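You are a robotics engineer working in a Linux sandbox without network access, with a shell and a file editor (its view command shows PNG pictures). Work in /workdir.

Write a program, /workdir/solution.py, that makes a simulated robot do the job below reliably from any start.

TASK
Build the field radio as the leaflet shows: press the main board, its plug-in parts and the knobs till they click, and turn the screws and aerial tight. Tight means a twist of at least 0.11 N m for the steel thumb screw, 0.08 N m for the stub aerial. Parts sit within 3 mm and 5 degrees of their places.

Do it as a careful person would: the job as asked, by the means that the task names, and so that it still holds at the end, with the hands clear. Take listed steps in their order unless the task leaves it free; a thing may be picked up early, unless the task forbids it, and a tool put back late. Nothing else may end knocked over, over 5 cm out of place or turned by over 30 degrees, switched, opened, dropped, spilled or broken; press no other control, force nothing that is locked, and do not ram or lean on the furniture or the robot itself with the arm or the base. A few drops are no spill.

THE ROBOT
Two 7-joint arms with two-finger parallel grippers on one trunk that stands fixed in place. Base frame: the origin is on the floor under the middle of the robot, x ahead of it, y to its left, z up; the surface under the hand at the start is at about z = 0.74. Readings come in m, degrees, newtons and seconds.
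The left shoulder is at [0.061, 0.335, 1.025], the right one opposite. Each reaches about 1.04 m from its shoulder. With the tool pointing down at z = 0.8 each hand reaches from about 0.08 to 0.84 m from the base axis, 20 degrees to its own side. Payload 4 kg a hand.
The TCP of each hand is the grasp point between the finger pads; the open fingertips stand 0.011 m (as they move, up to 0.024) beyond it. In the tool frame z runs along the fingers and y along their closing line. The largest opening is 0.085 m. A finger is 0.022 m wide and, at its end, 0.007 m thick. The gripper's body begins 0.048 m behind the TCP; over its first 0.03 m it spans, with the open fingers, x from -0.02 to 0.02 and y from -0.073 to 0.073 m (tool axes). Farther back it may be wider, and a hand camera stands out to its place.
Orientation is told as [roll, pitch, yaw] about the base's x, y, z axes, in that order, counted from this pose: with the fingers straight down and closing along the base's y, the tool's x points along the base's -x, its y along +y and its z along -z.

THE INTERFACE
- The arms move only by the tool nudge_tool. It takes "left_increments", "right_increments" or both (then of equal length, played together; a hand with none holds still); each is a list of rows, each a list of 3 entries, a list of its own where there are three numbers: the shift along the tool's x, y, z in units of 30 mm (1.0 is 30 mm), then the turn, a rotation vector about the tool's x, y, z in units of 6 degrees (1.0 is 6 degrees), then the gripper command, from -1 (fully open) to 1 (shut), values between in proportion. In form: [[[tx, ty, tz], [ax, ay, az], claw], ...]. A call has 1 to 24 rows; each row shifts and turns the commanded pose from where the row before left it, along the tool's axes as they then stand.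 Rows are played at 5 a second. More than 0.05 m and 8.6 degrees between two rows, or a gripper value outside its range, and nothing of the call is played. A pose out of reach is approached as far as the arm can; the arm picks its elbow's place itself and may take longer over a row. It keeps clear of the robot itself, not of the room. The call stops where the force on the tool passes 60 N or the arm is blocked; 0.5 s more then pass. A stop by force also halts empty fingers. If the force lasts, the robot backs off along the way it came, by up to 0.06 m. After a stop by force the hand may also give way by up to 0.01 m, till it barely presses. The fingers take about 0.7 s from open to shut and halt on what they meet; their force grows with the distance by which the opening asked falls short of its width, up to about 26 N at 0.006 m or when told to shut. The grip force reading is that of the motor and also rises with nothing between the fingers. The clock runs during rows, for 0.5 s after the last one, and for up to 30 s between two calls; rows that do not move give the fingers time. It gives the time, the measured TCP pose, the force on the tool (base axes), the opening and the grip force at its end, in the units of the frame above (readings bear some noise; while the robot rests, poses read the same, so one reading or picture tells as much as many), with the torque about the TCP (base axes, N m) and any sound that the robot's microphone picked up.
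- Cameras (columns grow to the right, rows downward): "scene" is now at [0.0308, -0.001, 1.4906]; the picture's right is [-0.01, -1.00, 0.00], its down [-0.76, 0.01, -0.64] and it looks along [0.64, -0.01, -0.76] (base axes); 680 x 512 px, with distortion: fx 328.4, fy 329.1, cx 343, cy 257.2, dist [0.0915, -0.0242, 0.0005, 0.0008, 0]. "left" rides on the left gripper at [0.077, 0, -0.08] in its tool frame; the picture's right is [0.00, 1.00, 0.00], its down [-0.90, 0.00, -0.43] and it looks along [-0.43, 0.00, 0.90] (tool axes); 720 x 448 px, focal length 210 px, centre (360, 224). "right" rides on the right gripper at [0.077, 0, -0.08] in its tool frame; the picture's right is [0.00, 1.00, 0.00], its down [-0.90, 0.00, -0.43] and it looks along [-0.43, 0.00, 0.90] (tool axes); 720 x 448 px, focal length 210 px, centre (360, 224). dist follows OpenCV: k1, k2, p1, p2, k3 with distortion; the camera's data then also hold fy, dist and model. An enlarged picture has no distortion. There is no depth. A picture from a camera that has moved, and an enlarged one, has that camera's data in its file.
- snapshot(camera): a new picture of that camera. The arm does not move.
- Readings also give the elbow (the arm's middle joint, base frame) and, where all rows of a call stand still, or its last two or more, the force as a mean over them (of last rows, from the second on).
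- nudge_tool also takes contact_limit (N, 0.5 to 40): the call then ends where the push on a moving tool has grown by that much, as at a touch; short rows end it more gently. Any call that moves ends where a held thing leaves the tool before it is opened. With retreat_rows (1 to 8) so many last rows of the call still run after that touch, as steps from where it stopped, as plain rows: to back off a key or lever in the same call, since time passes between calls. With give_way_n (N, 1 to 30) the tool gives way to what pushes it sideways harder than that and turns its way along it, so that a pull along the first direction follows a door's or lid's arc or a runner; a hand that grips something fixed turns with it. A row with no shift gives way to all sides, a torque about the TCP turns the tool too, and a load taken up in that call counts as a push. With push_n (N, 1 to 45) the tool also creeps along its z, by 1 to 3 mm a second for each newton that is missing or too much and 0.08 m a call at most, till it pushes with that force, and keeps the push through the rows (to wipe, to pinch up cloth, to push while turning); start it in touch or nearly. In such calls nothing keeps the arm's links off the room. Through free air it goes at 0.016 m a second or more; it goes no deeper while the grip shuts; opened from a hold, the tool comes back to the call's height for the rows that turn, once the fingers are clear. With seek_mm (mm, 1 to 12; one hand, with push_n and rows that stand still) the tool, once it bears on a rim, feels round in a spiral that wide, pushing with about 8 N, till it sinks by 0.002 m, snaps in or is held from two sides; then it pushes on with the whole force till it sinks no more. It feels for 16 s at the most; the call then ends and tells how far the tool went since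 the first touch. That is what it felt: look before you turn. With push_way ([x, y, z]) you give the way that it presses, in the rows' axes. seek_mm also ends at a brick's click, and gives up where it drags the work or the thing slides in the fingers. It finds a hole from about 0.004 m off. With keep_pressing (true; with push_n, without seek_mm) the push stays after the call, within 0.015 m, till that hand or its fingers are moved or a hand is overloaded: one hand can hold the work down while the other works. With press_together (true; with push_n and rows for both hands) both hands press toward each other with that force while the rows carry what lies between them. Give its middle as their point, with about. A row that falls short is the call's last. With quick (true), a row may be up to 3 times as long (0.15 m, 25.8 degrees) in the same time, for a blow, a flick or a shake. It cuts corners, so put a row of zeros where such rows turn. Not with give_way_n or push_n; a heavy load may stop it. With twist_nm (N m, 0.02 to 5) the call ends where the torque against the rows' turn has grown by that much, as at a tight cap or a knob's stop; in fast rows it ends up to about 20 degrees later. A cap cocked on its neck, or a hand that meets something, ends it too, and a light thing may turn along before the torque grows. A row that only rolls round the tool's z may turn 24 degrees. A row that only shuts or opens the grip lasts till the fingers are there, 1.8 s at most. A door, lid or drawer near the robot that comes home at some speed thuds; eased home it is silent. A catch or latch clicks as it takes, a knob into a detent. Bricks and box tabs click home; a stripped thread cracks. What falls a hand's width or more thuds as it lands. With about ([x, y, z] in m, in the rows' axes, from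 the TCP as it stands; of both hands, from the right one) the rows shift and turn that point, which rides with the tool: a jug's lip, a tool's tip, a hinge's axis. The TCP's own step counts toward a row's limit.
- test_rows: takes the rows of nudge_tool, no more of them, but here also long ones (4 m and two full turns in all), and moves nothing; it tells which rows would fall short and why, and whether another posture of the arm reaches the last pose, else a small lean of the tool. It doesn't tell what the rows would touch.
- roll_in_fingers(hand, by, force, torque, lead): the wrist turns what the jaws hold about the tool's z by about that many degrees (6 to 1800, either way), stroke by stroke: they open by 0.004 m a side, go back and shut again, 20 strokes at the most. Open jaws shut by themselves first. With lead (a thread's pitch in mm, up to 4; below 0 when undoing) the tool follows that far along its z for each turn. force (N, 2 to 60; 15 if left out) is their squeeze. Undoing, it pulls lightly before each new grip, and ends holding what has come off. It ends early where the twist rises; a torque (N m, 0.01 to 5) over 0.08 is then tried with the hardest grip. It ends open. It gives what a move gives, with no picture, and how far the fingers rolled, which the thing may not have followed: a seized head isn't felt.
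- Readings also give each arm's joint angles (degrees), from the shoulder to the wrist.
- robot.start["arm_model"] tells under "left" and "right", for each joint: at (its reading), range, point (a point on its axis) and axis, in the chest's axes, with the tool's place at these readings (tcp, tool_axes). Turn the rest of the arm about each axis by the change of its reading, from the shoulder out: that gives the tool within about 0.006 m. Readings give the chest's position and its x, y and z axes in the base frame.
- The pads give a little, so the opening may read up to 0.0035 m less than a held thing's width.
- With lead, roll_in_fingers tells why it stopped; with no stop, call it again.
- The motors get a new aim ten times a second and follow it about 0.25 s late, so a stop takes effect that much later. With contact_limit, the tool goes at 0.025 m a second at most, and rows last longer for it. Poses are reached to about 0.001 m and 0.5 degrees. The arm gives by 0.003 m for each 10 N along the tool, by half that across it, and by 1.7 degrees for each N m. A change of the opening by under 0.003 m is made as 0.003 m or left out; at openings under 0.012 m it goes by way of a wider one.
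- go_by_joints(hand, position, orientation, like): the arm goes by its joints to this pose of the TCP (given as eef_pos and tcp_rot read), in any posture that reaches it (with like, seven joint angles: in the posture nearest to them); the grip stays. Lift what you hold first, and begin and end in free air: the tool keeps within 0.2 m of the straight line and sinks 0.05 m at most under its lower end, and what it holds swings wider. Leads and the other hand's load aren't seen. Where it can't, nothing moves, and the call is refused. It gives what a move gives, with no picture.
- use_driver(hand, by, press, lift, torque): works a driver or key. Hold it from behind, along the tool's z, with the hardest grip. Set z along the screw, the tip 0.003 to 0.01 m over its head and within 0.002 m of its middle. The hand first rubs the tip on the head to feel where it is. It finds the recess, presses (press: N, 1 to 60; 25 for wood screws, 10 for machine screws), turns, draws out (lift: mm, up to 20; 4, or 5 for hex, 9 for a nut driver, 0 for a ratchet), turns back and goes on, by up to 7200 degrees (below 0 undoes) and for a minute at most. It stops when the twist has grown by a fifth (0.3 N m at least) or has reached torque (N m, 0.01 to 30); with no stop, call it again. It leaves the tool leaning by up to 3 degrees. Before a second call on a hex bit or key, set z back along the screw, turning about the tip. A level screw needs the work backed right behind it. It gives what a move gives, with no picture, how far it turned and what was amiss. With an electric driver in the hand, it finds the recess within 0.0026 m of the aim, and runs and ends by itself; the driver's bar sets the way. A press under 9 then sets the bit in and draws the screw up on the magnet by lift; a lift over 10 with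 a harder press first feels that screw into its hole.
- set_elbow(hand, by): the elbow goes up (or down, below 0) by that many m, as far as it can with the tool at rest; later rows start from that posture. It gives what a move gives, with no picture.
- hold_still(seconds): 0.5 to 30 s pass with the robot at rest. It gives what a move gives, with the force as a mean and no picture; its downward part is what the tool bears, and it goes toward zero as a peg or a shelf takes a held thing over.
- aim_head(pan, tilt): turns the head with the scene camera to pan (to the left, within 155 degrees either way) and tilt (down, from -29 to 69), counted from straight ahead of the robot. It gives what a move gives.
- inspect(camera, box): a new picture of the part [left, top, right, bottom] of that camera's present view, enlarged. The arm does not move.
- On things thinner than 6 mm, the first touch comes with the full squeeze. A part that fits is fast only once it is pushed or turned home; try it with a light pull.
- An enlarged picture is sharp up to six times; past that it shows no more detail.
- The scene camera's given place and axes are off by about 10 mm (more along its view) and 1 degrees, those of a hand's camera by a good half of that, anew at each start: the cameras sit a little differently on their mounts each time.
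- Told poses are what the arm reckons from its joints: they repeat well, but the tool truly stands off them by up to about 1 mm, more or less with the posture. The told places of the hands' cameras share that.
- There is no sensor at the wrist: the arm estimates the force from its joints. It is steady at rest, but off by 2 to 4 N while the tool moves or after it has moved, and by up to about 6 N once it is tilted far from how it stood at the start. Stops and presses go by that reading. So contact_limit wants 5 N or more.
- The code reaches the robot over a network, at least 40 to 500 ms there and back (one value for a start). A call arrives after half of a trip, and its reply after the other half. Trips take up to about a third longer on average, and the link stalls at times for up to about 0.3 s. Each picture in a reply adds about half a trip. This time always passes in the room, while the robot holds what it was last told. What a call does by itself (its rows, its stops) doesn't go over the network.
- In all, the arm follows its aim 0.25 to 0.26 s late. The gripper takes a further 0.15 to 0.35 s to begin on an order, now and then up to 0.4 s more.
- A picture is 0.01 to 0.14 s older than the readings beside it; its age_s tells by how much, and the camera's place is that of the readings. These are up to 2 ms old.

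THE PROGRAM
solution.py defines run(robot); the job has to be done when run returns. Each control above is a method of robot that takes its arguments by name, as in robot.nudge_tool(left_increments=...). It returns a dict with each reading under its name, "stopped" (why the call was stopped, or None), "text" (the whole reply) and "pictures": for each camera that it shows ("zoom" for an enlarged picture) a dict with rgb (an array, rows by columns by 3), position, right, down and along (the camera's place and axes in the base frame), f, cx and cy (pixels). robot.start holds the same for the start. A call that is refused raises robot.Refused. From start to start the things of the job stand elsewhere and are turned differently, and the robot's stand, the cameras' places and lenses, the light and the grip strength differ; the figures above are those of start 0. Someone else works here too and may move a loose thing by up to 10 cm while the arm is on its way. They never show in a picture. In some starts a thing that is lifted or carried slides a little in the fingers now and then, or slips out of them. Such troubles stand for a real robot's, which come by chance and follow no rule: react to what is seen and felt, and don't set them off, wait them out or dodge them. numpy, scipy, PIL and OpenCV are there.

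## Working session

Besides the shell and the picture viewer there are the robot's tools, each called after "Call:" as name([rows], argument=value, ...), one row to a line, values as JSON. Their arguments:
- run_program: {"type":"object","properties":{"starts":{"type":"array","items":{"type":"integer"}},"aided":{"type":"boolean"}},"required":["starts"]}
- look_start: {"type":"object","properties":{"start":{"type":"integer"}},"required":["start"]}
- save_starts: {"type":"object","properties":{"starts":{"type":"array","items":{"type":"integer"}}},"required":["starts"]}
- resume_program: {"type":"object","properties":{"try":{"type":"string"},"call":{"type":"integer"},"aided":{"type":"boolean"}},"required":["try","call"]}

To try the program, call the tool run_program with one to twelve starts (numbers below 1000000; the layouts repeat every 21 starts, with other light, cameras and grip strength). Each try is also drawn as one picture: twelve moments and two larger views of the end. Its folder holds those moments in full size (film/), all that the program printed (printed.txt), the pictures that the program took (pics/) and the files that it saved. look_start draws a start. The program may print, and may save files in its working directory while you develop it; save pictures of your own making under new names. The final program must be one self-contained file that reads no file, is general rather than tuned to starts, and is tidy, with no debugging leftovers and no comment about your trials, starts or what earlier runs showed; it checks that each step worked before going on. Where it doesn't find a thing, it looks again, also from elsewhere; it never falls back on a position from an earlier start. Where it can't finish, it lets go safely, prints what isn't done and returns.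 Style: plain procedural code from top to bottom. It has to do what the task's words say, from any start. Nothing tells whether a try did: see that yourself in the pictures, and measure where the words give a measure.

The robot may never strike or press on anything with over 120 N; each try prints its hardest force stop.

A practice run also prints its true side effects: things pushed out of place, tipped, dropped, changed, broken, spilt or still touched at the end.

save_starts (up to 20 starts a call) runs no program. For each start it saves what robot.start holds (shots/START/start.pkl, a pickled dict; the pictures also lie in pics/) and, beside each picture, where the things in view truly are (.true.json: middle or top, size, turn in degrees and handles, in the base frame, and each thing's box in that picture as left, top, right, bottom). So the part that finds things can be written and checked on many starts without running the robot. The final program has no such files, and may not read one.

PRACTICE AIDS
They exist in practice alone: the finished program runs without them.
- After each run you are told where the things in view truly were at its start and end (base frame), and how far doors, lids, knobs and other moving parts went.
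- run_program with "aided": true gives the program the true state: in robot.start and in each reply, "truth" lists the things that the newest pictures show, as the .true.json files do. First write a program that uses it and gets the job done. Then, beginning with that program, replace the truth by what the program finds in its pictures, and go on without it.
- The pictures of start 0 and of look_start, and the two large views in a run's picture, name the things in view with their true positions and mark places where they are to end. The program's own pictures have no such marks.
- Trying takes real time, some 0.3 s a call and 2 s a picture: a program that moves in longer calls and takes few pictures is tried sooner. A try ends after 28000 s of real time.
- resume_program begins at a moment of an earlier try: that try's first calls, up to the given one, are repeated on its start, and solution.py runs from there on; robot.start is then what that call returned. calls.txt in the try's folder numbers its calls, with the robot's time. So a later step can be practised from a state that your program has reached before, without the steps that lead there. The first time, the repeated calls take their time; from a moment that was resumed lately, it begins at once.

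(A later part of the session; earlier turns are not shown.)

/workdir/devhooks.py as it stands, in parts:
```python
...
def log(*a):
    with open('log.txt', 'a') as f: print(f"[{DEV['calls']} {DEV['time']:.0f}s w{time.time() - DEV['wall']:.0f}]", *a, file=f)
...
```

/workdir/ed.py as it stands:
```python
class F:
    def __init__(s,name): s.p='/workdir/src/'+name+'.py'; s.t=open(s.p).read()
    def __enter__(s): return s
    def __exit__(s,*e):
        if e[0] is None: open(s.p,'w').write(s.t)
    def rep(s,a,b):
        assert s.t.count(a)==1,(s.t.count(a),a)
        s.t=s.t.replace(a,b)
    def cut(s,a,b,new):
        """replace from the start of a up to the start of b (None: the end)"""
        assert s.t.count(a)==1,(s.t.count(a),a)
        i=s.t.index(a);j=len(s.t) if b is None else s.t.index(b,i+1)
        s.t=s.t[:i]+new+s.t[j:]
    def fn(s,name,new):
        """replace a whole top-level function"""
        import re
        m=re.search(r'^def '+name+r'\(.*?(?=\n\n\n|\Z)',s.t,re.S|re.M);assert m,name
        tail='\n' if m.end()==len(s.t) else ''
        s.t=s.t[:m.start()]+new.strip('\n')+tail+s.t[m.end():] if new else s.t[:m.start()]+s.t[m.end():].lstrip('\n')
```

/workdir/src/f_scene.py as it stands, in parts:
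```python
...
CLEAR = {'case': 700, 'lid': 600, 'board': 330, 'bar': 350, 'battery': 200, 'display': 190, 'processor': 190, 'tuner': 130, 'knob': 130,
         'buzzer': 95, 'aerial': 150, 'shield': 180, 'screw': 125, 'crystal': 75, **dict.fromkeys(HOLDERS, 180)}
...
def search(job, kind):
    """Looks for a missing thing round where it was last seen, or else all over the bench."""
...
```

```bash
cd /workdir; python - <<'E'
from ed import F
with F('f_scene') as f: f.rep("if score > 0.4 * CLEAR['case']:","if score > 0.55 * CLEAR['case']:")
E
cat lg.sh; cat rd.py; W=260 ./lg.sh 015_start39 770 830; grep -n "^#\?79[0-9]\|^80[0-9]" runs/015_start39/texts.txt | head -5; head -c 600 runs/015_start39/texts.txt
```

```text
#!/bin/bash
# lg.sh run [from] [to] [pattern]
grep -v '^  File\|^    \|^Traceback\|^$' /workdir/runs/$1/log.txt | sed -E "s/(left|right) joints allow a turn about the tool's z of: \[[^]]*\]//g; s/: the force on the tool changed by as much as was asked; the commanded pose now lies on the row's line, as far along as the tool got//; s/nudge_tool //; s/([0-9]\.[0-9]{2})[0-9]+/\1/g; s/\.0,/,/g; s/\.0\]/]/g; s/'//g; s/  +/ /g" | awk -v a=${2:-0} -v b=${3:-99999} '{n=substr($1,2)+0; if(substr($1,1,1)!="[") n=last; last=n; if(n>=a&&n<=b) print}' | grep -E "${4:-.}" | cut -c1-${W:-260}
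import sys,re
import numpy as np
run,a,b=sys.argv[1],int(sys.argv[2]),int(sys.argv[3])
for blk in re.split(r'\n(?=\d+ \w+ \{)',open(f'runs/{run}/texts.txt').read()):
    n=int(blk.split()[0])
    if not a<=n<=b: continue
    head=blk.split('}')[0]+'}'
    if 'left_eef_pos' not in blk: print(head[:60]); continue
    d={k:eval(v) for k,v in re.findall(r'^(\w[\w ]+): (\[[^\n]*\]|[-\d.]+)$',blk,re.M)}
    h=sys.argv[4]
    extra=' '.join(l for l in blk.split('}',1)[1].split('\n') if not re.match(r'\s*(time|left_|right_|chest|head pan|truth|left joints|right joints)',l))
    print(head[:70],np.round(np.array(d[h+'_eef_pos'])*1000,1),d[h+'_tcp_rot'],'F',d[h+'_contact_force'],'M',d[h+'_wrist_torque'],'w',round(d[h+'_gripper_width']*1000,1),extra[:150])
[770 2232s w3553] {push_n: 20} left [667.2 267.7 817.7] F [-5.5 -1.4 21.3] w 21.7 | heard: snap
[770 2232s w3553] PRESSED knob True short 0.1
[773 2236s w3564] radio 0.65 [ 0.2 0.2 -0.2 0.3 0.2 -0.2] at [704.9 220.9 750.9]
[773 2236s w3564] sits knob [0.85 0.2 0.14 0.19] [ 0. -0.1 0.1 0.1 -0.1 0.1] <err [ 0.1 1.6 -0.7] tilt 0/0>
[773 2236s w3564] == aerial cpu 423
[773 2236s w3564] route aerial 6.1 [(left, [680, -160, 752], 5), (left, [713, 139, 792], 5)]
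[778 2245s w3576] close aerial 1.24 moved [0.1 0.7 0.1] 
[778 2245s w3576] route aerial 6.1 [(left, [680, -160, 752], 5), (left, [713, 139, 792], 5)]
[782 2256s w3586] pick aerial left short 0.5 width 14 14.8 lean 13.0 spare 14 off [ 0.2 -0.2 -0.4 0.2 -0.2 -0. ]
[784 2257s w3590] held aerial [2.5 0. 0. ] 0.39 0.4 [-0.6 0. 2.4 -0.3 -0.1 -0.1] 
[784 2257s w3590] == aerial cpu 427
[784 2257s w3590] route aerial 3.1 [(left, [0, 0, 0], 13), (left, [713, 139, 792], 12)]
[787 2261s w3597] held aerial [0. 0. 0.] 0.47 0.47 [-0.1 -0.1 -0.1 0. -0. 0. ] 
[788 2261s w3601] radio 0.78 [-1. -1.3 0.2 -0.2 0.2 0.1] at [703.9 219.6 751.3]
[790 2266s w3607] held aerial [4. 0. 0.] 0.5 0.51 [-0.9 0.1 3.9 0. -0. 0. ] 
[791 2266s w3613] radio 0.8 [ 0.2 0.1 -0.2 -0. 0.1 -0. ] at [704.1 219.7 750.9]
[791 2266s w3613] == lined up aerial cpu 433
[792 2272s w3621] FEED aerial short -1.0 rim 7 lean 13.0 off [ 0.3 -0.2]
[793 2274s w3627] {push_n: 5} left [709.1 139.5 854.6] F [-0.2 -1. 3.8] w 14.8 | 
[793 2274s w3627] PRESSED aerial short -1.1
[794 2286s w3649] roll_in_fingers {hand: left, by: 540, torque: 0.12, lead: 1.0} left [709.3 139.9 854.6] F [ 0.4 -0.3 0.7] w 22.8 | fingers rolled: 12.0 strokes: 2 stopped: the twist at the wrist rose to the torque asked for
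[794 2286s w3649] ROLLED aerial axis off [ 0.4 -0.4 5.8] lean 12.9
[797 2290s w3656] radio 0.78 [-0.4 0.5 -0.3 -0. 0.5 0.3] at [703.8 220.1 750.8]
[797 2290s w3656] sits aerial [0.47 0.55 0.56 0.49] [-0.3 -0.3 4.9 0.2 -0.3 0. ] 
[797 2290s w3656] == aerial cpu 435
[800 2295s w3662] radio 0.64 [-0. 0.2 -0.8 0. -0.1 -0.4] at [703.7 220.3 750.3]
[803 2348s w3734] roll_in_fingers {hand: left, by: 540, torque: 0.12, lead: 1.0} left [712.2 137.8 847.4] F [ 1.5 -1.4 0.7] w 22.8 | fingers rolled: 540.0 strokes: 5
[803 2348s w3734] ROLLED aerial axis off [ 0.8 -0.5 -1.2] lean 0.9
[805 2395s w3805] roll_in_fingers {hand: left, by: 540, torque: 0.12, lead: 1.0} left [712.6 137.5 847.3] F [ 0.2 -1.4 -0.3] w 22.8 | fingers rolled: 540.0 strokes: 5
[805 2395s w3805] ROLLED aerial axis off [ 1.3 -0.6 -1.3] lean 1.3
[807 2426s w3857] roll_in_fingers {hand: left, by: 540, torque: 0.12, lead: 1.0} left [712.3 136.7 847.9] F [ 0.9 -0.7 0.6] w 22.8 | fingers rolled: 312.0 strokes: 4 stopped: the twist at the wrist rose to the torque asked for
[807 2426s w3857] ROLLED aerial axis off [ 1. -1.3 -0.7] lean 1.5
[814 2436s w3870] radio 0.73 [ 0.6 -0.2 0.1 -0.1 0.5 0. ] at [704.3 220.1 751.2]
[814 2436s w3871] sits lid [0.82 0.43 0.41 0.35] [-0.2 0.1 -0.3 -0.2 -0.3 -0. ] <err [-0.2 1.2 -0.3] yaw 0 tilt 1/0>
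[814 2436s w3871] sits knob [0.9 0.37 0.19 0.07] [ 0.2 -0.1 0.1 -0.4 -0.8 -0. ] <err [-0.2 1.2 -0.4] tilt 1/0>
[814 2436s w3871] sits knob [0.91 0.36 0.19 0.06] [ 0.2 0.1 -0. 0.1 -0.9 0.1] <err [-0.2 1.2 -0.3] tilt 1/0>
[814 2436s w3871] sits aerial [0.67 0.53 0.49 0.5 ] [-0.5 -0.2 0.1 -0. -0.5 0. ] 
[814 2436s w3871] sits screw [0.76 0.44 0.17 0.06] [-0. -0.1 0.8 1. -0.5 -0. ] <err [-0.4 1.2 -0.9] tilt 1/0>
[814 2436s w3871] sits screw [0.75 0.37 0.24 0.16] [-0. -0. 0.2 0.6 -0.1 -0. ] <err [-0.4 1.2 0. ] tilt 1/0>
[814 2436s w3872] sits screw [0.81 0.23 0.11 0.17] [ 0.1 0.1 -0.4 -0.5 -0.1 -0. ] <err [-0.2 1.2 0.3] tilt 1/0>
[814 2436s w3872] sits screw [0.79 0.34 0.09 0.06] [ 0.2 -0. 0.2 -0.8 -0.7 -0. ] <err [-0.2 1.2 -0.6] tilt 1/0>
[814 2436s w3872] sits knob [0.86 0.72 0.29 0.21] [ 0.2 -0.2 0.2 -0.3 -0.7 0. ] <err [-0.3 1.2 -0.5] tilt 1/0>
10205:790 inspect {'camera': 'left', 'box': [116, 124, 592, 420]} 1.51 times; it has an f, cx and cy of its own
10206:791 inspect {'camera': 'left', 'box': [91, 68, 617, 395]} 1.37 times; it has an f, cx and cy of its own
10207:792 nudge_tool {'contact_limit': 6} time: 2271.5
10228:793 nudge_tool {'push_n': 5} time: 2274.0
10251:794 roll_in_fingers {'hand': 'left', 'by': 540, 'torque': 0.12, 'lead': 1.0} time: 2286.3
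1 test_rows {} every row is in reach
2 nudge_tool {} time: 6.9
left_eef_pos: [0.5114, 0.2788, 1.0288]
left_tcp_rot: [0.0, 0.1, 0.0]
left_contact_force: [0.7, 0.1, 0.7]
left_wrist_torque: [0.25, 0.09, -0.06]
left_gripper_width: 0.0851
left_grasp_force: 0.0
left_joint angles: [-19.4, 25.9, -39.9, 82.7, 16.6, 77.4, 158.8]
left_elbow: [0.228, 0.3959, 1.4049]
right_eef_pos: [0.4005, -0.5203, 1.0202]
right_tcp_rot: [0.2, 0.3, -120.2]
right_contact_force: [1.5, 1.6, -2.4]
right_wrist_torque: [-0.23, 0.27, 0.12]
right_gripper_width: 0.0851
right_grasp_force: 0.0
right_joint angles: [-36.9, 13.1, -9.2,
```

```bash
cd /workdir; cat src/g_plan.py; cat src/b_models.py
```

```text
# ---------------------------------------------------------------- planning how to take a thing to its place

# Where each thing may be pinched: the middle, the closing line, the width, and how poor a hold that is.
PINCHES = {
    'board': [((5, 0, 6), Y, 17.7, 0)],
    'lid': [((-5, 10, 30), Y, 12.2, 0)],
    'display': [((0, 0, 13), Y, 22, 0), ((0, 0, 13), X, 34, 0), ((0, 0, 7.8), Y, 28, 1.5), ((0, 0, 7.8), X, 38, 1.5)],
    'processor': [((0, -12, 13), X, 18, 0.3), ((0, 0, 7.8), Y, 40, 1), ((0, 0, 7.8), X, 24, 1)],
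    'tuner': [((0, 0, 12.5), Y, 18, 0), ((0, 0, 12.5), X, 14.7, 0), ((0, 0, 7.8), Y, 30, 1.5), ((0, 0, 7.8), X, 21, 1.5)],
    'crystal': [((0, 0, 11.5), Y, 21, 0), ((0, 0, 11.5), X, 13, 0), ((0, 0, 8), Z, 16, 2)],
    'buzzer': [((0, 0, 12.3), apply(spin(way), Y), 15, 0) for way in (0, 30, 60)] + [((0, 0, 9), Y, 15, 0.7)],
    'battery': [((0, 0, 12), Y, 48, 0), ((0, 0, 12), X, 26, 0), ((0, 0, 9), Z, 18, 0.5)],
    'shield': [((0, 0, 13), Y, 40, 0), ((0, 0, 13), X, 30, 0)],
    'screw': [((0, 0, 20), Y, 20, 0)],
    'knob': [((0, 0, 8), Y, 22.3, 0)],
    'aerial': [((0, 0, 37), Y, 14, 0)]}
STEEPEST = {'screw': 12, 'aerial': 12, 'lid': 12, 'board': 22, 'buzzer': 25}
TORQUES = {'screw': 0.16, 'aerial': 0.12}
TIGHT, ROOMY = 7, 14
REGRIP = 5.0


def grips_by(m, pinches):
    """Tool poses in a thing's frame that pinch it cleanly, with their widths and costs."""
    points = np.vstack([m['edges'][:, 0], m['corners']])
    pitches = np.r_[np.arange(0, 360, 10), 175, 185]
    across, depth = grid((-5, -2.5, 0, 2.5, 5), (2, 3.5, 5, 8)).T
    grips, widths, costs = [], [], []
    for middle, line, width, cost in pinches:
        tip = fingertip(width)
        frames = (pose(middle) @ swing(Y, line) @ turn(np.outer(pitches, Y)))[:, None] @ spin([0, 180])
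        for frame in frames.reshape(-1, 4, 4):
            tools = frame @ pose(np.c_[across, 0 * depth, depth - tip])
            x, y, z = np.moveaxis(apply(inverse(tools), points), -1, 0)
            clean = ~np.any((np.abs(x) < 12) & (z < tip + 0.8) & (np.abs(y) > width / 2 + 0.4) | (z < -45), 1)
            grips.extend(tools[clean])
            widths.extend([width] * clean.sum())
            costs.extend((cost + 0.4 * (across / 5) ** 2 + 9 / depth ** 2)[clean])
    return np.array(grips), np.array(widths), np.array(costs)


@functools.cache
def grips_of(kind):
    return grips_by(MODELS[kind], PINCHES[kind])


def twins_of(m, T):
    return T @ spin(np.arange(m['fold']) * 360 / m['fold'])


def ways_to_rest(kind):
    """The directions of a thing's frame that point up when it lies at rest."""
    if kind in UPRIGHT:
        return Z[None]
    if kind in ('screw', 'aerial', 'knob', 'buzzer'):
        return np.array([X, -X, Z, -Z][:{'screw': 2, 'aerial': 3}.get(kind, 4)])
    m = MODELS[kind]
    planes = planes_of(ConvexHull(m['corners']))
    steady = np.ones(len(planes), bool)
    for weight in m['faces'][:, 0].mean(0) + np.r_[np.eye(3), -np.eye(3)] * 1.5:
        feet = weight - (planes @ np.r_[weight, 1])[:, None] * planes[:, :3]
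        steady &= depth_in(planes, feet) > -0.01
    return -planes[steady | (kind == 'crystal') & (np.abs(planes[:, :2]).max(1) > 0.999), :3]


def free_spots(job, thing):
    """Places along the mat with room for a thing and the fingers round it."""
    level, relief = job['mat'][2, 3], relief_of(job, thing)
    radius = np.linalg.norm(thing['model']['size'][:2]) / 2
    room = cv2.distanceTransform(np.uint8(relief < level + 1), cv2.DIST_L2, 5)
    bare = cv2.distanceTransform(np.uint8((relief > level - 1) & job['bare mat']), cv2.DIST_L2, 5) > radius + 10
    merit = np.where(bare, room.clip(max=radius + 60), 0) - 0.1 * np.abs(np.arange(PLAN_SIZE[0]) + PLAN_CORNER[0] - 600)[:, None]
    spots = []
    for first in range(0, PLAN_SIZE[1], 125):
        band = merit[:, first:first + 125]
        cell = np.add(np.unravel_index(band.argmax(), band.shape), (0, first))
        if bare[tuple(cell)] and room[tuple(cell)] > radius + 12:
            spots.append(np.r_[PLAN_CORNER + cell, level])
    return np.reshape(spots, (-1, 3))


def laid_out(job, thing, ups):
    """The poses of a thing on the free spots, with one of these directions of its frame pointing up."""
    return (pose(free_spots(job, thing))[:, None] @ laid_down(thing['model'], ups, 30)).reshape(-1, 4, 4)


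def resting_places(job, thing):
    """Poses on the mat, or for screws in the bar, where a thing can be put down for a new grip."""
    kind, relief = thing['kind'], relief_of(job, thing)
    holes = [T for T in perches(job, kind) if relief[cells_of(apply(T, rod(22, 0, 0)))].max() < T[2, 3] + 10]
    places = np.concatenate([laid_out(job, thing, ways_to_rest(kind)), *(twins_of(thing['model'], T) for T in holes)])
    for point in job['spoilt']:
        places = places[np.linalg.norm(places[:, :3, 3] - point, axis=1) > 40]
    return places


def leaned(hand, tools):
    """Tool poses tipped about their fingertips toward the shoulder, as far as the arm's length demands."""
    for _ in range(3):
        arm = arm_of(hand, shift(z=25) @ tools)
        angle = np.degrees((np.linalg.norm(arm, axis=-1) - REACH + 2).clip(0) / WRIST)
        tools = about(turn(unit(np.cross(tools[..., :3, 2], arm)) * angle[..., None]), apply(tools, 20 * Z)) @ tools
    return tools


def askew(kind, grips, leeway):
    """How ill these grips serve to press or turn a thing home."""
    tilt = angle_between(grips[:, :3, 2], -Z)
    cost = np.where(tilt < STEEPEST.get(kind, 60) + leeway, (tilt / 32) ** 2, np.inf)
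    if kind in TORQUES:
        x, _, z = apply(inverse(grips), PINCHES[kind][0][0]).T
        cost += 0.4 * tilt + 0.5 * x ** 2 + 0.2 * np.abs(z - 19)
    return cost


def strain(job, hand, tools):
    """How awkward these tool poses are for an arm; infinite where it can't take them."""
    lean = lean_of(tools)
    cost = (lean / 32) ** 2 + (roll_of(hand, tools) / 150) ** 4 + 0.3 * ~in_reach(hand, tools, 15)
    cost[(lean > 61) | ~in_reach(hand, tools) | ~in_reach(hand, shift(z=25) @ tools)] = np.inf
    for T in job['beyond'][hand]:
        alike = np.sum(tools[:, :3, :3] * T[:3, :3], (1, 2)) > 2.85
        cost[alike & (np.linalg.norm(tools[:, :3, 3] - T[:3, 3], axis=1) < 120)] = np.inf
    return cost


def picking(job, hand, tools):
    """Tool poses for a pick, leaned at need, and their costs."""
    tipped = leaned(hand, tools)
    angle = angle_between(tipped[:, :3, 2], tools[:, :3, 2])
    return tipped, strain(job, hand, tipped) + np.where(angle < 20, 0.4 * angle, np.inf)


def room_round(job, thing):
    """The relief without a thing, padded by several margins, and the thing's own."""
    relief = relief_of(job, thing)
    room = {by: padded(relief, by) for by in range(4)}
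    room['own'] = np.zeros_like(relief)
    if thing['pose'] is not None:
        np.maximum.at(room['own'], *thing['imprint'])
    return room


def crowding(room, tools, widths, descending):
    """0 where the fingers have room to spare at these poses, more the less they have, infinite where they don't fit."""
    def clear(i, *checks):
        for relief, part, spare, margin in checks:
            i = i.copy()
            for width in np.unique(widths[i]):
                j = i & (widths == width)
                i[j] = clearance(room[relief], apply(tools[j], gripper_points(width + spare)[part])) > margin
        return i

    fits = clear(np.ones(len(tools), bool), (0, 0, 0, 0.3), (0, 0, TIGHT, 0.3), (1, 1, TIGHT, 0))
    safe = clear(fits, (1, 0, 0, 0.8), (1, 0, TIGHT, 0.8), (3, 1, TIGHT, 1.5))
    roomy = clear(safe, (2, 0, ROOMY, 1.3), (3, 1, ROOMY, 3), *[('own', 0, ROOMY, 0.5)] * int(descending))
    fits = roomy | clear(fits & ~roomy, *[('own', 0, TIGHT, 0.5)] * int(descending))
    return np.select([roomy, safe & fits, fits], [0, 1, 5], np.inf)


def cheapest_route(table, costs, starts, seats):
    """The (station, hand, grip) entries along the cheapest way from a start to a seat, and its cost."""
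    onward = np.where(seats, 0, np.inf).astype(np.float32)
    rests = ~(starts | seats)
    for _ in range(4 if rests.any() else 1):
        finish = (table[~starts] + onward[~starts, None, None]).min(0) + costs
        onward[rests] = REGRIP + (table[rests] + finish).min((1, 2), initial=np.inf)
    total = table[starts] + finish
    station, hand, grip = np.unravel_index(total.argmin(), total.shape)
    route = [(station, hand, grip)]
    while np.isfinite(total.min()) and len(route) < 10:
        station = (table[:, hand, grip] + onward).argmin()
        route.append((station, hand, grip))
        if seats[station]:
            break
        hand, grip = np.unravel_index((table[station] + finish).argmin(), finish.shape)
        route.append((station, hand, grip))
    return route, total.min()


def plan_by(job, thing, room, rests, seats, hand):
    """The best first move of a way from where a thing is to one of the seats, resting on the way at need."""
    kind = thing['kind']
    grips, widths, costs = grips_of(kind)
    holding = thing['pose'] is None
    if holding:
        count = len(grips) * (len(rests) > 0)
        grips = np.concatenate([inverse(job['held'][hand][1])[None], grips[:count]])
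        widths, costs = np.r_[round(opening_of(job, hand)), widths[:count]], np.r_[0, costs[:count]]
    first = pose()[None] if holding else twins_of(thing['model'], thing['pose'])
    stations = np.concatenate([first, rests, seats])
    order = np.arange(len(stations))
    is_start, is_seat = order < len(first), order >= len(first) + len(rests)
    seating = askew(kind, grips, 8 * (holding & (np.arange(len(grips)) == 0)))
    table = np.full((len(stations), 2, len(grips)), np.inf, np.float32)
    s, g = np.nonzero((stations[:, 2, :3] @ grips[:, :3, 2].T < -0.48) & (~is_seat[:, None] | np.isfinite(seating)))
    picks = is_start[s]
    detour = gap(stations, tool_of(job, hand) if holding else first[0])[0] + gap(stations, seats[0])[0]
    for h, name in enumerate(HANDS):
        tools = stations[s] @ grips[g]
        cost = strain(job, name, tools) + np.where(is_seat[s], seating[g], detour[s] / 1500)
        tipped, cost[picks] = picking(job, name, tools[picks])
        if hand:
            cost[picks] += gap(tipped, tool_of(job, name))[1].clip(max=90) / 90 if name == hand else 2
        table[s, h, g] = cost
    checked = np.zeros(table.shape, bool)
    if holding:
        table[is_seat, :, 0] *= 0.5
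        table[:, :, 0][:, 1 - HANDS.index(hand)] = table[0] = np.inf
        table[0, HANDS.index(hand), 0] = 0
        checked[0] = True
    while True:
        route, cost = cheapest_route(table, costs, is_start, is_seat)
        if not np.isfinite(cost):
            return {'cost': np.inf}
        if all(checked[entry] for entry in route):
            break
        for s, h, g in route:
            if not checked[s, h, g]:
                alike = np.sum(grips[:, :3, :3] * grips[g, :3, :3], (1, 2)) > 2.85
                g = np.flatnonzero(alike & ~checked[s, h] & np.isfinite(table[s, h]))
                tools = leaned(HANDS[h], stations[s] @ grips[g]) if is_start[s] else stations[s] @ grips[g]
                table[s, h, g] += crowding(room, tools, widths[g], is_start[s])
                checked[s, h, g] = True
    (start, h, g), (end, _, _) = route[:2]
    tool = leaned(HANDS[h], stations[start] @ grips[g])
    log('route', kind, round(float(cost), 1), [(HANDS[h], stations[s, :3, 3].round().tolist(), round(float(lean_of(stations[s] @ grips[g])))) for s, h, g in route]) #dev
    return {'cost': cost, 'hand': HANDS[h], 'tool': tool, 'grip': grips[g], 'width': widths[g],
            'start': stations[start], 'goal': stations[end], 'seated': is_seat[end], 'rough': False}


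def plan_roughly(job, thing, room, hand):
    """A level pinch across the whole of a hemmed-in thing, which serves only to move it to a free spot."""
    corners, T, pinches = thing['model']['corners'], thing['pose'], []
    for line in apply(inverse(pose(axes=T[:3, :3])) @ spin(np.arange(0, 180, 12)), Y):
        along = corners @ line
        near, far = corners[along < along.min() + 1].mean(0), corners[along > along.max() - 1].mean(0)
        pinches.append(((near + far) / 2, line, round(np.ptp(along)), (angle_between(far - near, line) / 10) ** 2))
    grips, widths, costs = grips_by(thing['model'], [pinch for pinch in pinches if pinch[2] < 70])
    places, plans = laid_out(job, thing, T[2:3, :3]), [{'cost': np.inf}]
    for name in HANDS * (len(places) > 0):
        tools, cost = picking(job, name, T @ grips)
        cost += costs + 2 * (name != hand)
        i = np.argsort(cost)[:min(3000, np.isfinite(cost).sum())]
        cost[i] += crowding(room, tools[i], widths[i], True)
        for g in i[np.argsort(cost[i])[:1]]:
            onward = strain(job, name, places @ grips[g]) + crowding(room, places @ grips[g], np.full(len(places), widths[g]), False)
            plans.append({'cost': cost[g] + onward.min(), 'hand': name, 'tool': tools[g], 'grip': grips[g], 'width': widths[g],
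                          'start': T, 'goal': places[onward.argmin()], 'seated': False, 'rough': True})
    log('route', thing['kind'], 'ROUGH', [(round(p['cost'], 1), p.get('width')) for p in plans], [(plan['hand'], plan['goal'][:3, 3].round().tolist(), round(float(lean_of(plan['tool'])))) for plan in plans[1:]]) #dev
    return min(plans, key=lambda plan: plan['cost'])


def plan_for(job, thing, seats, hand=None):
    """How to go on with a thing that lies loose or is held by the hand."""
    room = room_round(job, thing)
    plan = plan_by(job, thing, room, np.zeros((0, 4, 4)), seats, hand)
    if plan['cost'] > REGRIP + 4:
        plan = plan_by(job, thing, room, resting_places(job, thing), seats, hand)
    if not np.isfinite(plan['cost']) and thing['pose'] is not None:
        plan = plan_roughly(job, thing, room, hand)
    if not np.isfinite(plan['cost']):
        forget_setbacks(job)
        raise Trouble(f"there is no way to bring the {thing['kind']} to its place")
    plan['spare'] = TIGHT if crowding(room, plan['tool'][None], plan['width'][None], True)[0] else ROOMY
    return plan


# ---------------------------------------------------------------- the radio's parts (mm; x to the right, y to the back)

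CORNERS = [(-100, 50), (100, 50), (-100, -50), (100, -50)]
SHAFTS = [(-58, -38), (-8, -38), (42, -38)]
BOARD_HOLES = [(-74, -23), (-74, 23), (74, -23), (74, 23)]
BOARD_AT = (-12, 10)
BAY_AT = (87, 0)
STUD_AT = (82, 8)
BAR_HOLES = (-90, -30, 30, 90)


def case_solids():
    solids = [solid(box(220, 120, 0, 36), 'olive', box(214, 114, 3, 36)),
              solid(box(31.4, 53.4, 3, 11, *BAY_AT), 'black', box(27.4, 49.4, 3, 11, *BAY_AT))]
    solids += [solid(rod(14, 3, 36, x, y), 'olive', rod(6.4, 20, 36, x, y)) for x, y in CORNERS]
    for x, y in np.sign(CORNERS):
        solids += [solid(box(8, 30, 0, 13, 114.3 * x, 53.3 * y), 'wood'), solid(box(22, 8, 0, 13, 99 * x, 64.3 * y), 'wood')]
    for x, y in SHAFTS:
        solids += [solid(rod(15.2, 3, 21, x, y), 'metal'), solid(lathe([(6, 21), (6, 50), (4.4, 51)], x, y), 'metal')]
    for x, y in BOARD_HOLES:
        x, y = x + BOARD_AT[0], y + BOARD_AT[1]
        solids += [solid(rod(7.2, 3, 9, x, y), 'metal'), solid(lathe([(3.7, 9), (3.7, 14), (1.7, 15)], x, y), 'metal')]
    return solids


def board_solids():
    top = 1.6
    solids = [solid(box(160, 56, 0, top), 'green'),
              solid(box(34.4, 44.4, top, 5.5, -52, 0), 'metal', box(30.6, 40.6, top, 5.5, -52, 0)),
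              solid(wedge(21, 13, 11.7, top, 9.6, -52), 'red', wedge(15.5, 10.5, 7.5, top, 9.6, -52)),
              solid(wedge(23.5, 16.5, 12.7, top, 9.6, -18), 'blue', wedge(18.3, 13.7, 8.5, top, 9.6, -18)),
              solid(box(11.7, 17.7, top, 9.6, 5), 'grey', box(7.5, 13.5, top, 9.6, 5)),
              solid(box(11.7, 11.7, top, 9.6, 25), 'black', box(7.5, 7.5, top, 9.6, 25)),
              solid(wedge(31, 22, 11.7, top, 9.6, 56), 'purple', wedge(25.5, 19.5, 7.5, top, 9.6, 56))]
    return solids + [solid(rod(4.5, top - 0.05, top, x, y), 'hole') for x, y in BOARD_HOLES]


def lid_solids():
    top = 7
    solids = [solid(box(220, 120, 4, top), 'olive', box(34, 22, 4, top, 44, 10)),
              solid(rounded(85, 12.2, 25.5, 37, 2.5, -21, 10), 'black'),
              solid(apply(shift(*STUD_AT) @ spin(30), rod(13.4, top, 10, sides=6)), 'brass'), solid(rod(6, 10, 17, *STUD_AT), 'metal')]
    solids += [solid(rod(9, top, 25, x, 10), 'olive') for x in (-56, 14)]
    solids += [solid(rod(7, top - 0.05, top, x, y), 'hole') for x, y in CORNERS]
    return solids + [solid(rod(9, top - 0.05, top, x, y), 'hole') for x, y in SHAFTS]


def holder(w, d):
    return model([solid(box(w + 10, d + 10, 0, 12), 'black', box(w + 2, d + 2, 0, 12))], fold=2)


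MODELS = {
    'mat': model([solid(box(860, 340, -12, 0), 'mat')], 6),
    'bar': model([solid(box(200, 20, 0, 12), 'black')] + [solid(rod(7, 11.95, 12, x), 'hole') for x in BAR_HOLES], 1.5, 2),
    'tuner holder': holder(15, 7),
    'processor holder': holder(18, 8),
    'display holder': holder(25, 7),
    'crystal holder': holder(7, 13),
    'buzzer holder': holder(7, 7),
    'case': model(case_solids(), 2.5),
    'board': model(board_solids(), 1.5),
    'lid': model(lid_solids(), 2.5),
    'tuner': model([solid(wedge(15, 10, 7, 0, 7), 'black'), solid(box(21, 30, 7, 8.6), 'red'),
                    solid(box(14.7, 18, 8.6, 15.6), 'metal')],
                   dots=[(1.2, 12.7, 8.6), (6.3, 12.7, 8.6), (-8.1, 12.6, 8.6), (8.1, 10.8, 8.6), (-8.1, 10.6, 8.6)]),
    'processor': model([solid(wedge(18, 13, 8, 0, 7), 'black'), solid(box(24, 40, 7, 8.6), 'blue'),
                        solid(box(16, 16, 8.6, 11, 0, 8), 'black'), solid(box(18, 9, 8.6, 16.6, 0, -12), 'black')]),
    'display': model([solid(wedge(25, 19, 7, 0, 7), 'black'), solid(box(38, 28, 7, 8.6), 'purple'),
                      solid(box(34, 22, 8.6, 17.6), 'black'), solid(box(29, 15, 17.6, 17.8), 'screen')],
                     dots=[(2, 11.8, 8.6), (16.4, -11.9, 8.6)]),
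    'crystal': model([solid(box(7, 13, 0, 7), 'black'), solid(rounded(13, 21, 7, 16, 2), 'metal')], fold=2, usual=(70, 90)),
    'buzzer': model([solid(box(7, 7, 0, 7), 'black'), solid(lathe([(15, 7), (15, 17.4), (14, 18)]), 'black'),
                     solid(rod(2.8, 18, 18.1), 'brass')], fold=4, usual=(0, 90, 180), dots=[(0, 0, 18.1)]),
    'battery': model([solid(rounded(26, 48, 0, 18, 2.5), 'orange'), solid(rounded(26.1, 16.3 + 5, -0.05, 18.05, 2.5).clip((-99, -8.15, -99), (99, 8.15, 99)), 'black')], fold=2, usual=(0, 90)),
    'shield': model([solid(box(30, 40, 0, 21), 'metal', box(28, 38, 0, 20))], fold=2,
                    dots=[(x, y, 21) for x in (-8, 0, 8) for y in (-12, -4, 4, 12)]),
    'screw': model([solid(lathe([(4, 0), (6, 1), (6, 9)]), 'steel'), solid(rod(11.6, 9, 15), 'steel'),
                    solid(lathe([(18.8, 15), (20, 15.6), (20, 24.4), (18.8, 25)]), 'steel', ribbed=True)], fold=ROUND, usual=(0, 65, 90)),
    'knob': model([solid(lathe([(22.3, 0), (22.3, 15), (19, 17)]), 'black', rod(8, 0, 12), True), solid(rod(15.2, 17, 17.1), 'metal')], fold=ROUND, usual=(0, 90, 180)),
    'aerial': model([solid(rod(15, 0, 11.5), 'brass'), solid(lathe([(14, 11.5), (14, 45), (9, 92), (7, 95)]), 'black')], 1.5, ROUND),
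}


# ---------------------------------------------------------------- the gripper (tool frame)

def fingertip(opening):
    """How far the fingertips stand beyond the TCP."""
    return np.sqrt(57.5 ** 2 - (opening / 2 - 5.5) ** 2) - 33.1


def slab(half_width, outline, side=1):
    """A plate of the finger linkage, from its (y, z) outline."""
    return np.array([(x, side * y, z) for x in (-half_width, half_width) for y, z in outline])


def pad_solids(opening):
    tip = fingertip(opening)
    outline = [(side * x, tip - z) for side in (-1, 1) for x, z in ((11, 37.5), (11, 5), (10.3, 2.5), (8.5, 0.7), (6, 0))]
    return [solid(np.array([(x, side * (opening / 2 + y), z) for x, z in outline for y in layer]), material)
            for side in (-1, 1) for layer, material in (((0, 1.5), 'black'), ((1.5, 7), 'grey'))]


def finger_solids(opening):
    y, z = opening / 2, fingertip(opening)
    crank = np.radians(45.6 * (1 - opening / 85) - 7)
    cy, cz = 30.6 + 31.7 * np.cos(crank), -83.5 + 31.7 * np.sin(crank)
    back = [(y + 7, z - 5), (y + 11, z - 5), (y + 13.5, z - 10), (y + 14, z - 38), (y + 7, z - 38)]
    knuckle = [(y + 1, z - 46), (y + 3, z - 39), (y + 13, z - 38), (y + 15, z - 45), (20, -82), (6, -78)]
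    link = [(y + 12, z - 34), (y + 28, z - 44), (y + 33, z - 51), (cy + 7, cz), (cy, cz - 7), (25, -90)]
    return [solid(slab(half, outline, side), 'black') for side in (-1, 1)
            for half, outline in ((7.5, back), (19.5, knuckle), (16, link))]


def body_solids():
    return [solid(box(60, 50, -80, -62), 'black'), solid(rod(78, -150, -72, sides=16), 'black'),
            solid(rod(94, -355, -145, sides=16), 'white'), solid(box(34, 30, -114, -78, 84), 'black'),
            solid(box(50, 14, -125, -95, 55), 'black'), solid(box(30, 36, -132, -90, -47), 'black'),
            solid(box(50, 94, -205, -140, 62), 'white')]


@functools.cache
def gripper_points(opening):
    """Points on the fingers' ends (closely set) and on the rest of the hand, for collision checks."""
    def skin(solids, spacing):
        return np.vstack([s['hull'].points for s in solids] + [edge_samples(s['hull'], spacing)[:, 0] for s in solids]
                         + [face_samples(s['hull'], 1.5 * spacing)[:, 0] for s in solids])

    def thinned(points, cell):
        return points[np.unique(np.round(points / cell), axis=0, return_index=True)[1]]

    fingers = finger_solids(opening)
    near = thinned(skin(pad_solids(opening) + fingers[::3], 2.5), 1.5)
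    far = thinned(skin(fingers[1::3] + fingers[2::3], 7), 6)
    return near[near[:, 2] > fingertip(opening) - 30], np.vstack([far, thinned(skin(body_solids(), 14), 10)])
```

```bash
cd /workdir; for r in 014_start1 014_start13 014_start5 014_start9 015_start21 015_start25 015_start39; do echo == $r; python - $r <<'E'
import sys,re
t=open(f'runs/{sys.argv[1]}/log.txt').read().split('\n')
out=''
for l in t:
    m=re.search(r'FEED (screw|aerial) short (\S+).*lean (\S+)',l)
    if m: out+=f'\n{l.split()[0]} {m[1]} feed {m[2]} lean {m[3]}:'
    m=re.search(r'SOUGHT short (\S+)',l)
    if m and out: out+=f' (sought {m[1]})'
    m=re.search(r'fingers rolled: (\S+) strokes: (\d+)( stopped: .*)?',l)
    if m: out+=f' {float(m[1]):.0f}/{m[2]}'+('T' if m[3] and 'torque' in m[3] else m[3] or '')
    m=re.search(r'ROLLED \w+ axis off \[(.*)\] lean (\S+)',l)
    if m: out+=f'[{",".join(m[1].split())} L{m[2]}]'
print(out[:3000])
E
done
```

```text
== 014_start1

[113 aerial feed 4.4 lean 2.0: 540/5[-1.1,0.8,2.1 L1.8] 540/5[-1.6,0.4,-1. L2.1] 353/5T[-1.5,1.,-0.3 L2.4] 2/2T[0.2,1.3,1.2 L0.5]
[224 screw feed 24.2 lean 60.0:
[250 screw feed 13.6 lean 50.0:
[297 screw feed 23.7 lean 62.0:
== 014_start13

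== 014_start5

== 014_start9

[124 screw feed 1.2 lean 48.0:
[146 screw feed 6.0 lean 6.0: 540/4[-0.4,0.9,4.1 L5.5] 540/4[0.1,0.5,-1. L5.5] 540/4[0.8,0.8,-1.6 L5.5] 454/5T[0.1,-0.8,-2.4 L5.8] (sought 1.9) (sought 2.1)
[300 aerial feed 7.9 lean 4.0: (sought 7.1)
[310 aerial feed 9.9 lean 8.0: (sought 9.5)
[376 aerial feed 5.4 lean 1.0: 540/5[-2.1,1.,2.5 L1.4] 540/5[-1.5,1.3,-1.4 L1.4] 312/4T[-1.7,0.8,-1.3 L1.6] 2/2T[-1.1,1.5,-0.5 L0.0]
== 015_start21

[497 screw feed 0.8 lean 40.0:
[518 screw feed 5.8 lean 0.0: 540/4[0.4,-0.2,4.7 L0.4] 540/4[0.2,0.2,-0.8 L0.5] 540/4[0.6,0.5,-1.6 L0.8] 451/5T[0.4,0.1,0.4 L1.4]
[551 screw feed 8.7 lean 50.0: (sought 0.2)
[617 screw feed 8.9 lean 50.0: (sought -0.0)
[639 screw feed 6.4 lean 0.0: 540/4[0.7,0.5,5.2 L0.6] 540/4[0.4,0.2,-0.7 L0.5] 540/4[0.6,0.6,-2.6 L0.5] 451/5T[0.5,0.3,0. L0.9]
[692 screw feed 0.2 lean 50.0:
[713 screw feed 3.4 lean 6.0: 540/4[1.4,0.8,-0.2 L5.8] 540/4[0.8,0.6,-2.7 L6.2] 540/4[1.,0.8,-0.3 L6.2] 450/5T[-0.1,1.1,-0.6 L5.8]
[745 screw feed 0.2 lean 50.0:
[768 screw feed 6.0 lean 5.0: 540/5[0.7,-0.3,1.1 L4.9] 540/5[0.6,-0.5,-2. L4.9] 540/5[-0.2,-0.3,-1.7 L4.6] 446/5T[-0.4,-0.4,-1.5 L4.2] (sought 1.4) (sought 1.1)
[881 aerial feed 2.4 lean 1.0: 540/4[0.,-0.3,0.4 L0.7] 540/4[0.8,0.,-0.9 L0.8] 373/6T[0.2,-0.7,0. L0.4]
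== 015_start25

[607 screw feed -1.1 lean 50.0:
[627 screw feed 5.9 lean 0.0: 540/5[0.2,-0.5,3.7 L0.7] 540/5[-0.3,-0.1,-1. L1.0] 540/5[0.2,0.2,-1.6 L1.6] 456/5T[0.1,-0.6,-0.6 L2.2]
[660 screw feed 0.9 lean 60.0:
[683 screw feed 6.6 lean 0.0: 540/4[0.2,0.3,5. L0.1] 540/4[-0.,0.1,-0.9 L0.4] 540/4[0.8,-0.1,-0.9 L0.7] 450/6T[-0.1,0.7,-2.2 L0.3]
[750 screw feed 1.3 lean 40.0:
[772 screw feed 5.3 lean 1.0: 540/5[1.2,0.2,3.6 L1.1] 540/5[0.8,0.5,-1.3 L1.5] 540/5[0.6,0.5,-0.7 L2.5] 456/5T[0.1,1.2,0.4 L3.1]
[804 screw feed 9.9 lean 40.0: (sought 0.6)
[828 screw feed 7.3 lean 10.0: (sought 6.6) 540/4[0.4,-1.2,4.1 L11.1] 540/5[0.8,-0.8,-1.5 L11.3] 540/5[0.5,-0.6,-2.2 L11.7] 440/5T[0.6,-0.9,-0.8 L11.8] (sought 1.4) (sought 0.8)
[955 aerial feed 2.8 lean 5.0: 540/5[0.2,0.5,1.5 L5.1] 540/7[0.8,0.2,-0.9 L5.1] 209/4T[0.1,0.1,0.1 L5.9]
== 015_start39

[434 screw feed 9.1 lean 51.0: (sought 0.3)
[458 screw feed 5.6 lean 0.0: 540/5[0.8,0.5,5.3 L0.7] 540/5[0.1,0.8,-0.8 L0.9] 540/5[0.3,0.4,-2.5 L1.2] 456/5T[0.7,0.8,-1.3 L0.9]
[491 screw feed -0.3 lean 50.0:
[514 screw feed 5.8 lean 0.0: 540/4[-0.1,0.1,5.6 L0.6] 540/4[1.3,-0.1,-1.5 L0.7] 540/4[0.4,-0.1,-2.2 L0.6] 455/5T[-0.,0.6,-0.6 L1.4]
[565 screw feed 0.0 lean 50.0:
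[587 screw feed 6.8 lean 0.0: 540/4[-0.4,0.,4.5 L0.3] 540/4[-0.1,-0.,-0.1 L0.6] 540/4[0.3,-0.2,-1.4 L0.6] 454/5T[-0.2,0.3,-2. L1.3]
[641 screw feed 9.6 lean 50.0: (sought 1.1)
[665 screw feed 5.7 lean 5.0: 540/4[1.5,0.5,3.4 L5.6] 540/4[1.8,0.6,-1.2 L5.7] 540/4[1.8,0.6,-1.7 L5.7] 450/5T[1.4,0.5,-2.3 L4.6]
[792 aerial feed -1.0 lean 13.0: 12/2T[0.4,-0.4,5.8 L12.9] 540/5[0.8,-0.5,-1.2 L0.9] 540/5[1.3,-0.6,-1.3 L1.3] 312/4T[1.,-1.3,-0.7 L1.5]
```

```bash
cd /workdir; W=230 ./lg.sh 015_start39 0 9999 "tuner|TROUBLE" | head -50
```

```text
[70 91s w122] located tuner 167 [ 757. -206. 760.] 6 False
[70 91s w131] located tuner holder 154 [795. 36. 757.] 1 False
[70 91s w159] [(case, [705, 220, 777]), (lid, [770, 500, 782]), (board, [645, 495, 771]), (bar, [567, -55, 757]), (tuner, [757, -206, 760]), (processor, [824, 248, 760]), (display, [840, -172, 763]), (battery, [517, 437, 760]), (d
[124 221s w297] == tuner cpu 69
[124 221s w298] route tuner 5.9 [(left, [758, -206, 752], 26), (left, [715, 285, 765], 20)]
[130 230s w307] close tuner 1.38 moved [-0.1 1.8 -0.6] <err [ 0. 1.1 -1. ] yaw 0 tilt 0/0>
[130 230s w307] route tuner 9.1 [(left, [757, -204, 751], 20), (left, [715, 285, 765], 20)]
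[130 230s w310] route tuner 9.1 [(left, [757, -204, 751], 20), (left, [715, 285, 765], 20)]
[133 242s w321] pick tuner left short 19.2 width 30.0 37.2 lean 28.0 spare 7 off [ 9. 0.4 -17. -0.1 -0.3 0. ]
[135 245s w325] TROUBLE the fingers missed the tuner
[135 245s w325] == tuner cpu 75
[135 245s w325] route tuner 9.1 [(left, [757, -204, 751], 20), (left, [715, 285, 765], 20)]
[135 245s w328] route tuner 9.1 [(left, [757, -204, 751], 20), (left, [715, 285, 765], 20)]
[140 255s w339] close tuner 1.34 moved [-0. -0. 0.] <err [ 0. 1. -1.] yaw 0 tilt 0/0>
[140 255s w339] route tuner 9.1 [(left, [757, -204, 751], 20), (left, [715, 285, 765], 20)]
[140 255s w342] route tuner 9.1 [(left, [757, -204, 751], 20), (left, [715, 285, 765], 20)]
[143 268s w357] pick tuner left short 19.8 width 30.0 37.2 lean 28.0 spare 7 off [ 9.1 0.3 -17.6 -0.2 0. 0.1]
[145 270s w365] TROUBLE the fingers missed the tuner
[145 270s w365] == tuner cpu 85
[145 270s w368] route tuner 10.0 [(right, [757, -204, 751], 5), (right, [596, 162, 751], 5), (left, [596, 162, 751], 0), (left, [715, 285, 765], 0)]
[152 285s w391] close tuner 1.36 moved [-0.7 -1.3 -0.1] <err [-0.6 -0.2 -1.1] yaw -0 tilt 0/0>
[152 285s w394] route tuner 10.0 [(right, [756, -205, 751], 5), (right, [596, 162, 751], 5), (left, [596, 162, 751], 0), (left, [715, 285, 765], 0)]
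[156 299s w407] pick tuner right short 0.1 width 30.0 30.0 lean 5.0 spare 14 off [-0.4 -0.4 -0.3 -0. 0.2 -0. ]
[158 301s w411] held tuner [0. 0. 0.] 0.97 0.97 [ 0.1 0.1 0.1 0.5 0. -0.5] <err [-0.2 -0.1 -1.8] yaw 0 tilt 0/2>
[158 301s w411] == tuner cpu 94
[158 301s w415] route tuner 8.1 [(right, [0, 0, 0], 5), (right, [596, 162, 751], 5), (left, [596, 162, 751], 0), (left, [715, 285, 765], 0)]
[161 309s w428] held tuner [0. 0. 0.] 0.93 0.93 [-0. -0.1 -0. -0.1 0.1 -0.1] <err [-0.3 -0.4 -1.6] yaw 1 tilt 1/2>
[165 318s w439] == tuner cpu 99
[165 318s w439] route tuner 2.4 [(left, [596, 162, 751], 0), (left, [715, 285, 765], 0)]
[172 329s w454] close tuner 1.3 moved [-0.5 1.6 0.8] <err [-0.1 1. -0.6] yaw -0 tilt 0/0>
[172 329s w454] route tuner 2.4 [(left, [596, 164, 752], 0), (left, [715, 285, 765], 0)]
[176 339s w463] pick tuner left short 0.9 width 14.7 14.8 lean 0.0 spare 14 off [-0.4 -0.5 -1. -0.1 -0. -0.1]
[178 341s w467] held tuner [0. 0. 0.] 0.96 0.96 [-0.2 -0.1 -0.2 -0. 0.1 -0. ] <err [-0. 0.6 -0.8] yaw -0 tilt 0/1>
[178 341s w467] == tuner cpu 101
[178 341s w467] route tuner 0.0 [(left, [0, 0, 0], 0), (left, [715, 285, 765], 0)]
[181 345s w473] held tuner [0. 0. 0.] 0.99 0.99 [-0.1 0. -0.1 0.2 0.1 -0.2] <err [-0.4 0.5 -1.1] yaw 0 tilt 1/1>
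[184 349s w481] held tuner [0. 0. 0.] 0.99 0.99 [ 0.1 0. 0. 0.1 -0.1 -0.1] <err [-0.7 1.3 -0.6] yaw 1 tilt 1/2>
[185 349s w486] == lined up tuner cpu 105
[186 354s w495] FEED tuner short 4.6 rim 7 lean 1.0 off [ 0.5 -0.3]
[187 357s w502] PRESSED tuner True short -1.1
[189 360s w508] == tuner cpu 106
[194 371s w523] FELT tuner True -0.9 <err [-1.1 1.5 -0.6] yaw -0 tilt 1/0>
```

```bash
cd /workdir; python rd.py 015_start39 130 144 left; grep -A22 '^133 nudge' runs/015_start39/texts.txt | grep -i "joint\|elbow\|stopped"; ls runs/015_start39/film; ls runs/015_start39/pics | sed -n 70,110p | tr '\n' ' '; python - <<'E'
import re
t=open('/workdir/runs/015_start39/log.txt').read()
print([l for l in t.split('\n') if '[(' in l and 'case' in l][0][:1500])
E
```

```text
130 inspect {'camera': 'left', 'box': [265, 141, 430, 244]}
131 nudge_tool {} [ 752.9 -200.5  797.7] [-0.3, 28.4, 142.9] F [1.5, 0.7, 1.9] M [0.25, 0.23, -0.1] w 37.2 
132 nudge_tool {'contact_limit': 10} [ 752.2 -201.1  796.9] [0.3, 27.7, 143.2] F [2.6, 0.4, 8.9] M [0.7, 0.89, -0.33] w 37.2 
133 nudge_tool {'contact_limit': 10} [ 752.8 -201.2  797.6] [0.1, 28.1, 143.1] F [2.5, 1.0, 2.6] M [0.15, 0.53, -0.2] w 37.2 stopped in row 5 (left hand): the force on the tool changed by as much as was asked; the commanded pose now lies on the row's line, as far along as th
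134 nudge_tool {} [ 753.4 -200.8  798.4] [0.0, 28.7, 143.1] F [3.2, -0.4, 4.8] M [0.63, 0.68, -0.18] w 37.2 
135 nudge_tool {} [ 754.4 -201.2  836.2] [-0.1, 28.9, 143.1] F [1.8, 0.1, 0.1] M [0.33, 0.12, -0.04] w 37.2 
136 nudge_tool {} [ 777.7 -100.7  818.8] [0.4, 28.5, 143.4] F [1.4, 1.4, 1.9] M [0.27, 0.19, -0.14] w 85.1 
137 inspect {'camera': 'left', 'box': [401, 160, 567, 264]}
138 test_rows {}
139 nudge_tool {} [ 703.3 -176.1  817.9] [0.1, 28.5, 143.3] F [3.0, 0.1, 1.3] M [0.19, 0.48, -0.14] w 85.1 
140 inspect {'camera': 'left', 'box': [265, 140, 431, 243]}
141 nudge_tool {} [ 753.6 -201.3  799. ] [-0.2, 28.1, 143.1] F [2.6, -0.2, 1.7] M [0.38, 0.36, -0.2] w 37.2 
142 nudge_tool {'contact_limit': 10} [ 752.6 -201.5  797.4] [0.3, 28.0, 143.3] F [3.1, 0.1, 10.0] M [0.72, 0.93, -0.21] w 37.2 
143 nudge_tool {'contact_limit': 10} [ 752.7 -201.1  798.2] [0.2, 28.4, 143.0] F [2.5, -0.7, 1.9] M [0.37, 0.29, -0.21] w 37.2 stopped in row 6 (left hand): the force on the tool changed by as much as was asked; the commanded pose now lies on the row's line, as far along as th
144 nudge_tool {} [ 753.1 -200.7  798.5] [-0.3, 28.7, 142.8] F [2.4, -0.7, 3.2] M [0.65, 0.57, -0.14] w 37.2 
left_joint angles: [39.2, 79.7, 14.4, 15.7, -15.2, 57.0, 2.0]
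left_elbow: [0.385, 0.0728, 1.099]
right_joint angles: [-2.5, 13.9, 34.0, 97.4, -8.0, 71.1, -81.5]
right_elbow: [0.1639, -0.341, 1.4319]
left joints allow a turn about the tool's z of: [180.0, -180.0]
stopped in row 5 (left hand): the force on the tool changed by as much as was asked; the commanded pose now lies on the row's line, as far along as the tool got
00_0s.png
01_50s.png
02_130s.png
03_205s.png
04_316s.png
05_510s.png
06_784s.png
07_996s.png
08_1299s.png
09_1650s.png
10_2049s.png
11_2444s.png
083_zoom.png 091_zoom.json 091_zoom.png 093_zoom.json 093_zoom.png 100_zoom.json 100_zoom.png 104_zoom.json 104_zoom.png 105_zoom.json 105_zoom.png 107_zoom.json 107_zoom.png 108_zoom.json 108_zoom.png 115_zoom.json 115_zoom.png 118_zoom.json 118_zoom.png 120_zoom.json 120_zoom.png 129_zoom.json 129_zoom.png 133_zoom.json 133_zoom.png 134_zoom.json 134_zoom.png 136_zoom.json 136_zoom.png 137_zoom.json 137_zoom.png 144_zoom.json 144_zoom.png 152_zoom.json 152_zoom.png 156_zoom.json 156_zoom.png 164_zoom.json 164_zoom.png 168_zoom.json 168_zoom.png [70 91s w159] [('case', [705.0, 220.0, 777.0]), ('lid', [770.0, 500.0, 782.0]), ('board', [645.0, 495.0, 771.0]), ('bar', [567.0, -55.0, 757.0]), ('tuner', [757.0, -206.0, 760.0]), ('processor', [824.0, 248.0, 760.0]), ('display', [840.0, -172.0, 763.0]), ('battery', [517.0, 437.0, 760.0]), ('display holder', [795.0, -121.0, 757.0]), ('processor holder', [796.0, -36.0, 756.0]), ('crystal holder', [721.0, -30.0, 756.0]), ('tuner holder', [795.0, 36.0, 757.0]), ('buzzer holder', [720.0, -90.0, 757.0]), ('knob', [604.0, -38.0, 760.0]), ('knob', [745.0, -90.0, 760.0]), ('buzzer', [549.0, 115.0, 761.0]), ('aerial', [680.0, -160.0, 799.0]), ('screw', [651.0, 27.0, 760.0]), ('shield', [629.0, -93.0, 762.0]), ('screw', [561.0, 212.0, 762.0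]), ('screw', [581.0, 61.0, 762.0]), ('crystal', [538.0, 158.0, 758.0]), ('screw', [494.0, -77.0, 752.0]), ('knob', [484.0, 39.0, 750.0])] [array([ 0.8,  1.8, -1.8, -0.1, -0.6, -0.2]), array([4. , 0.3, 0.4, 0.6, 0.2, 0.6])]
```

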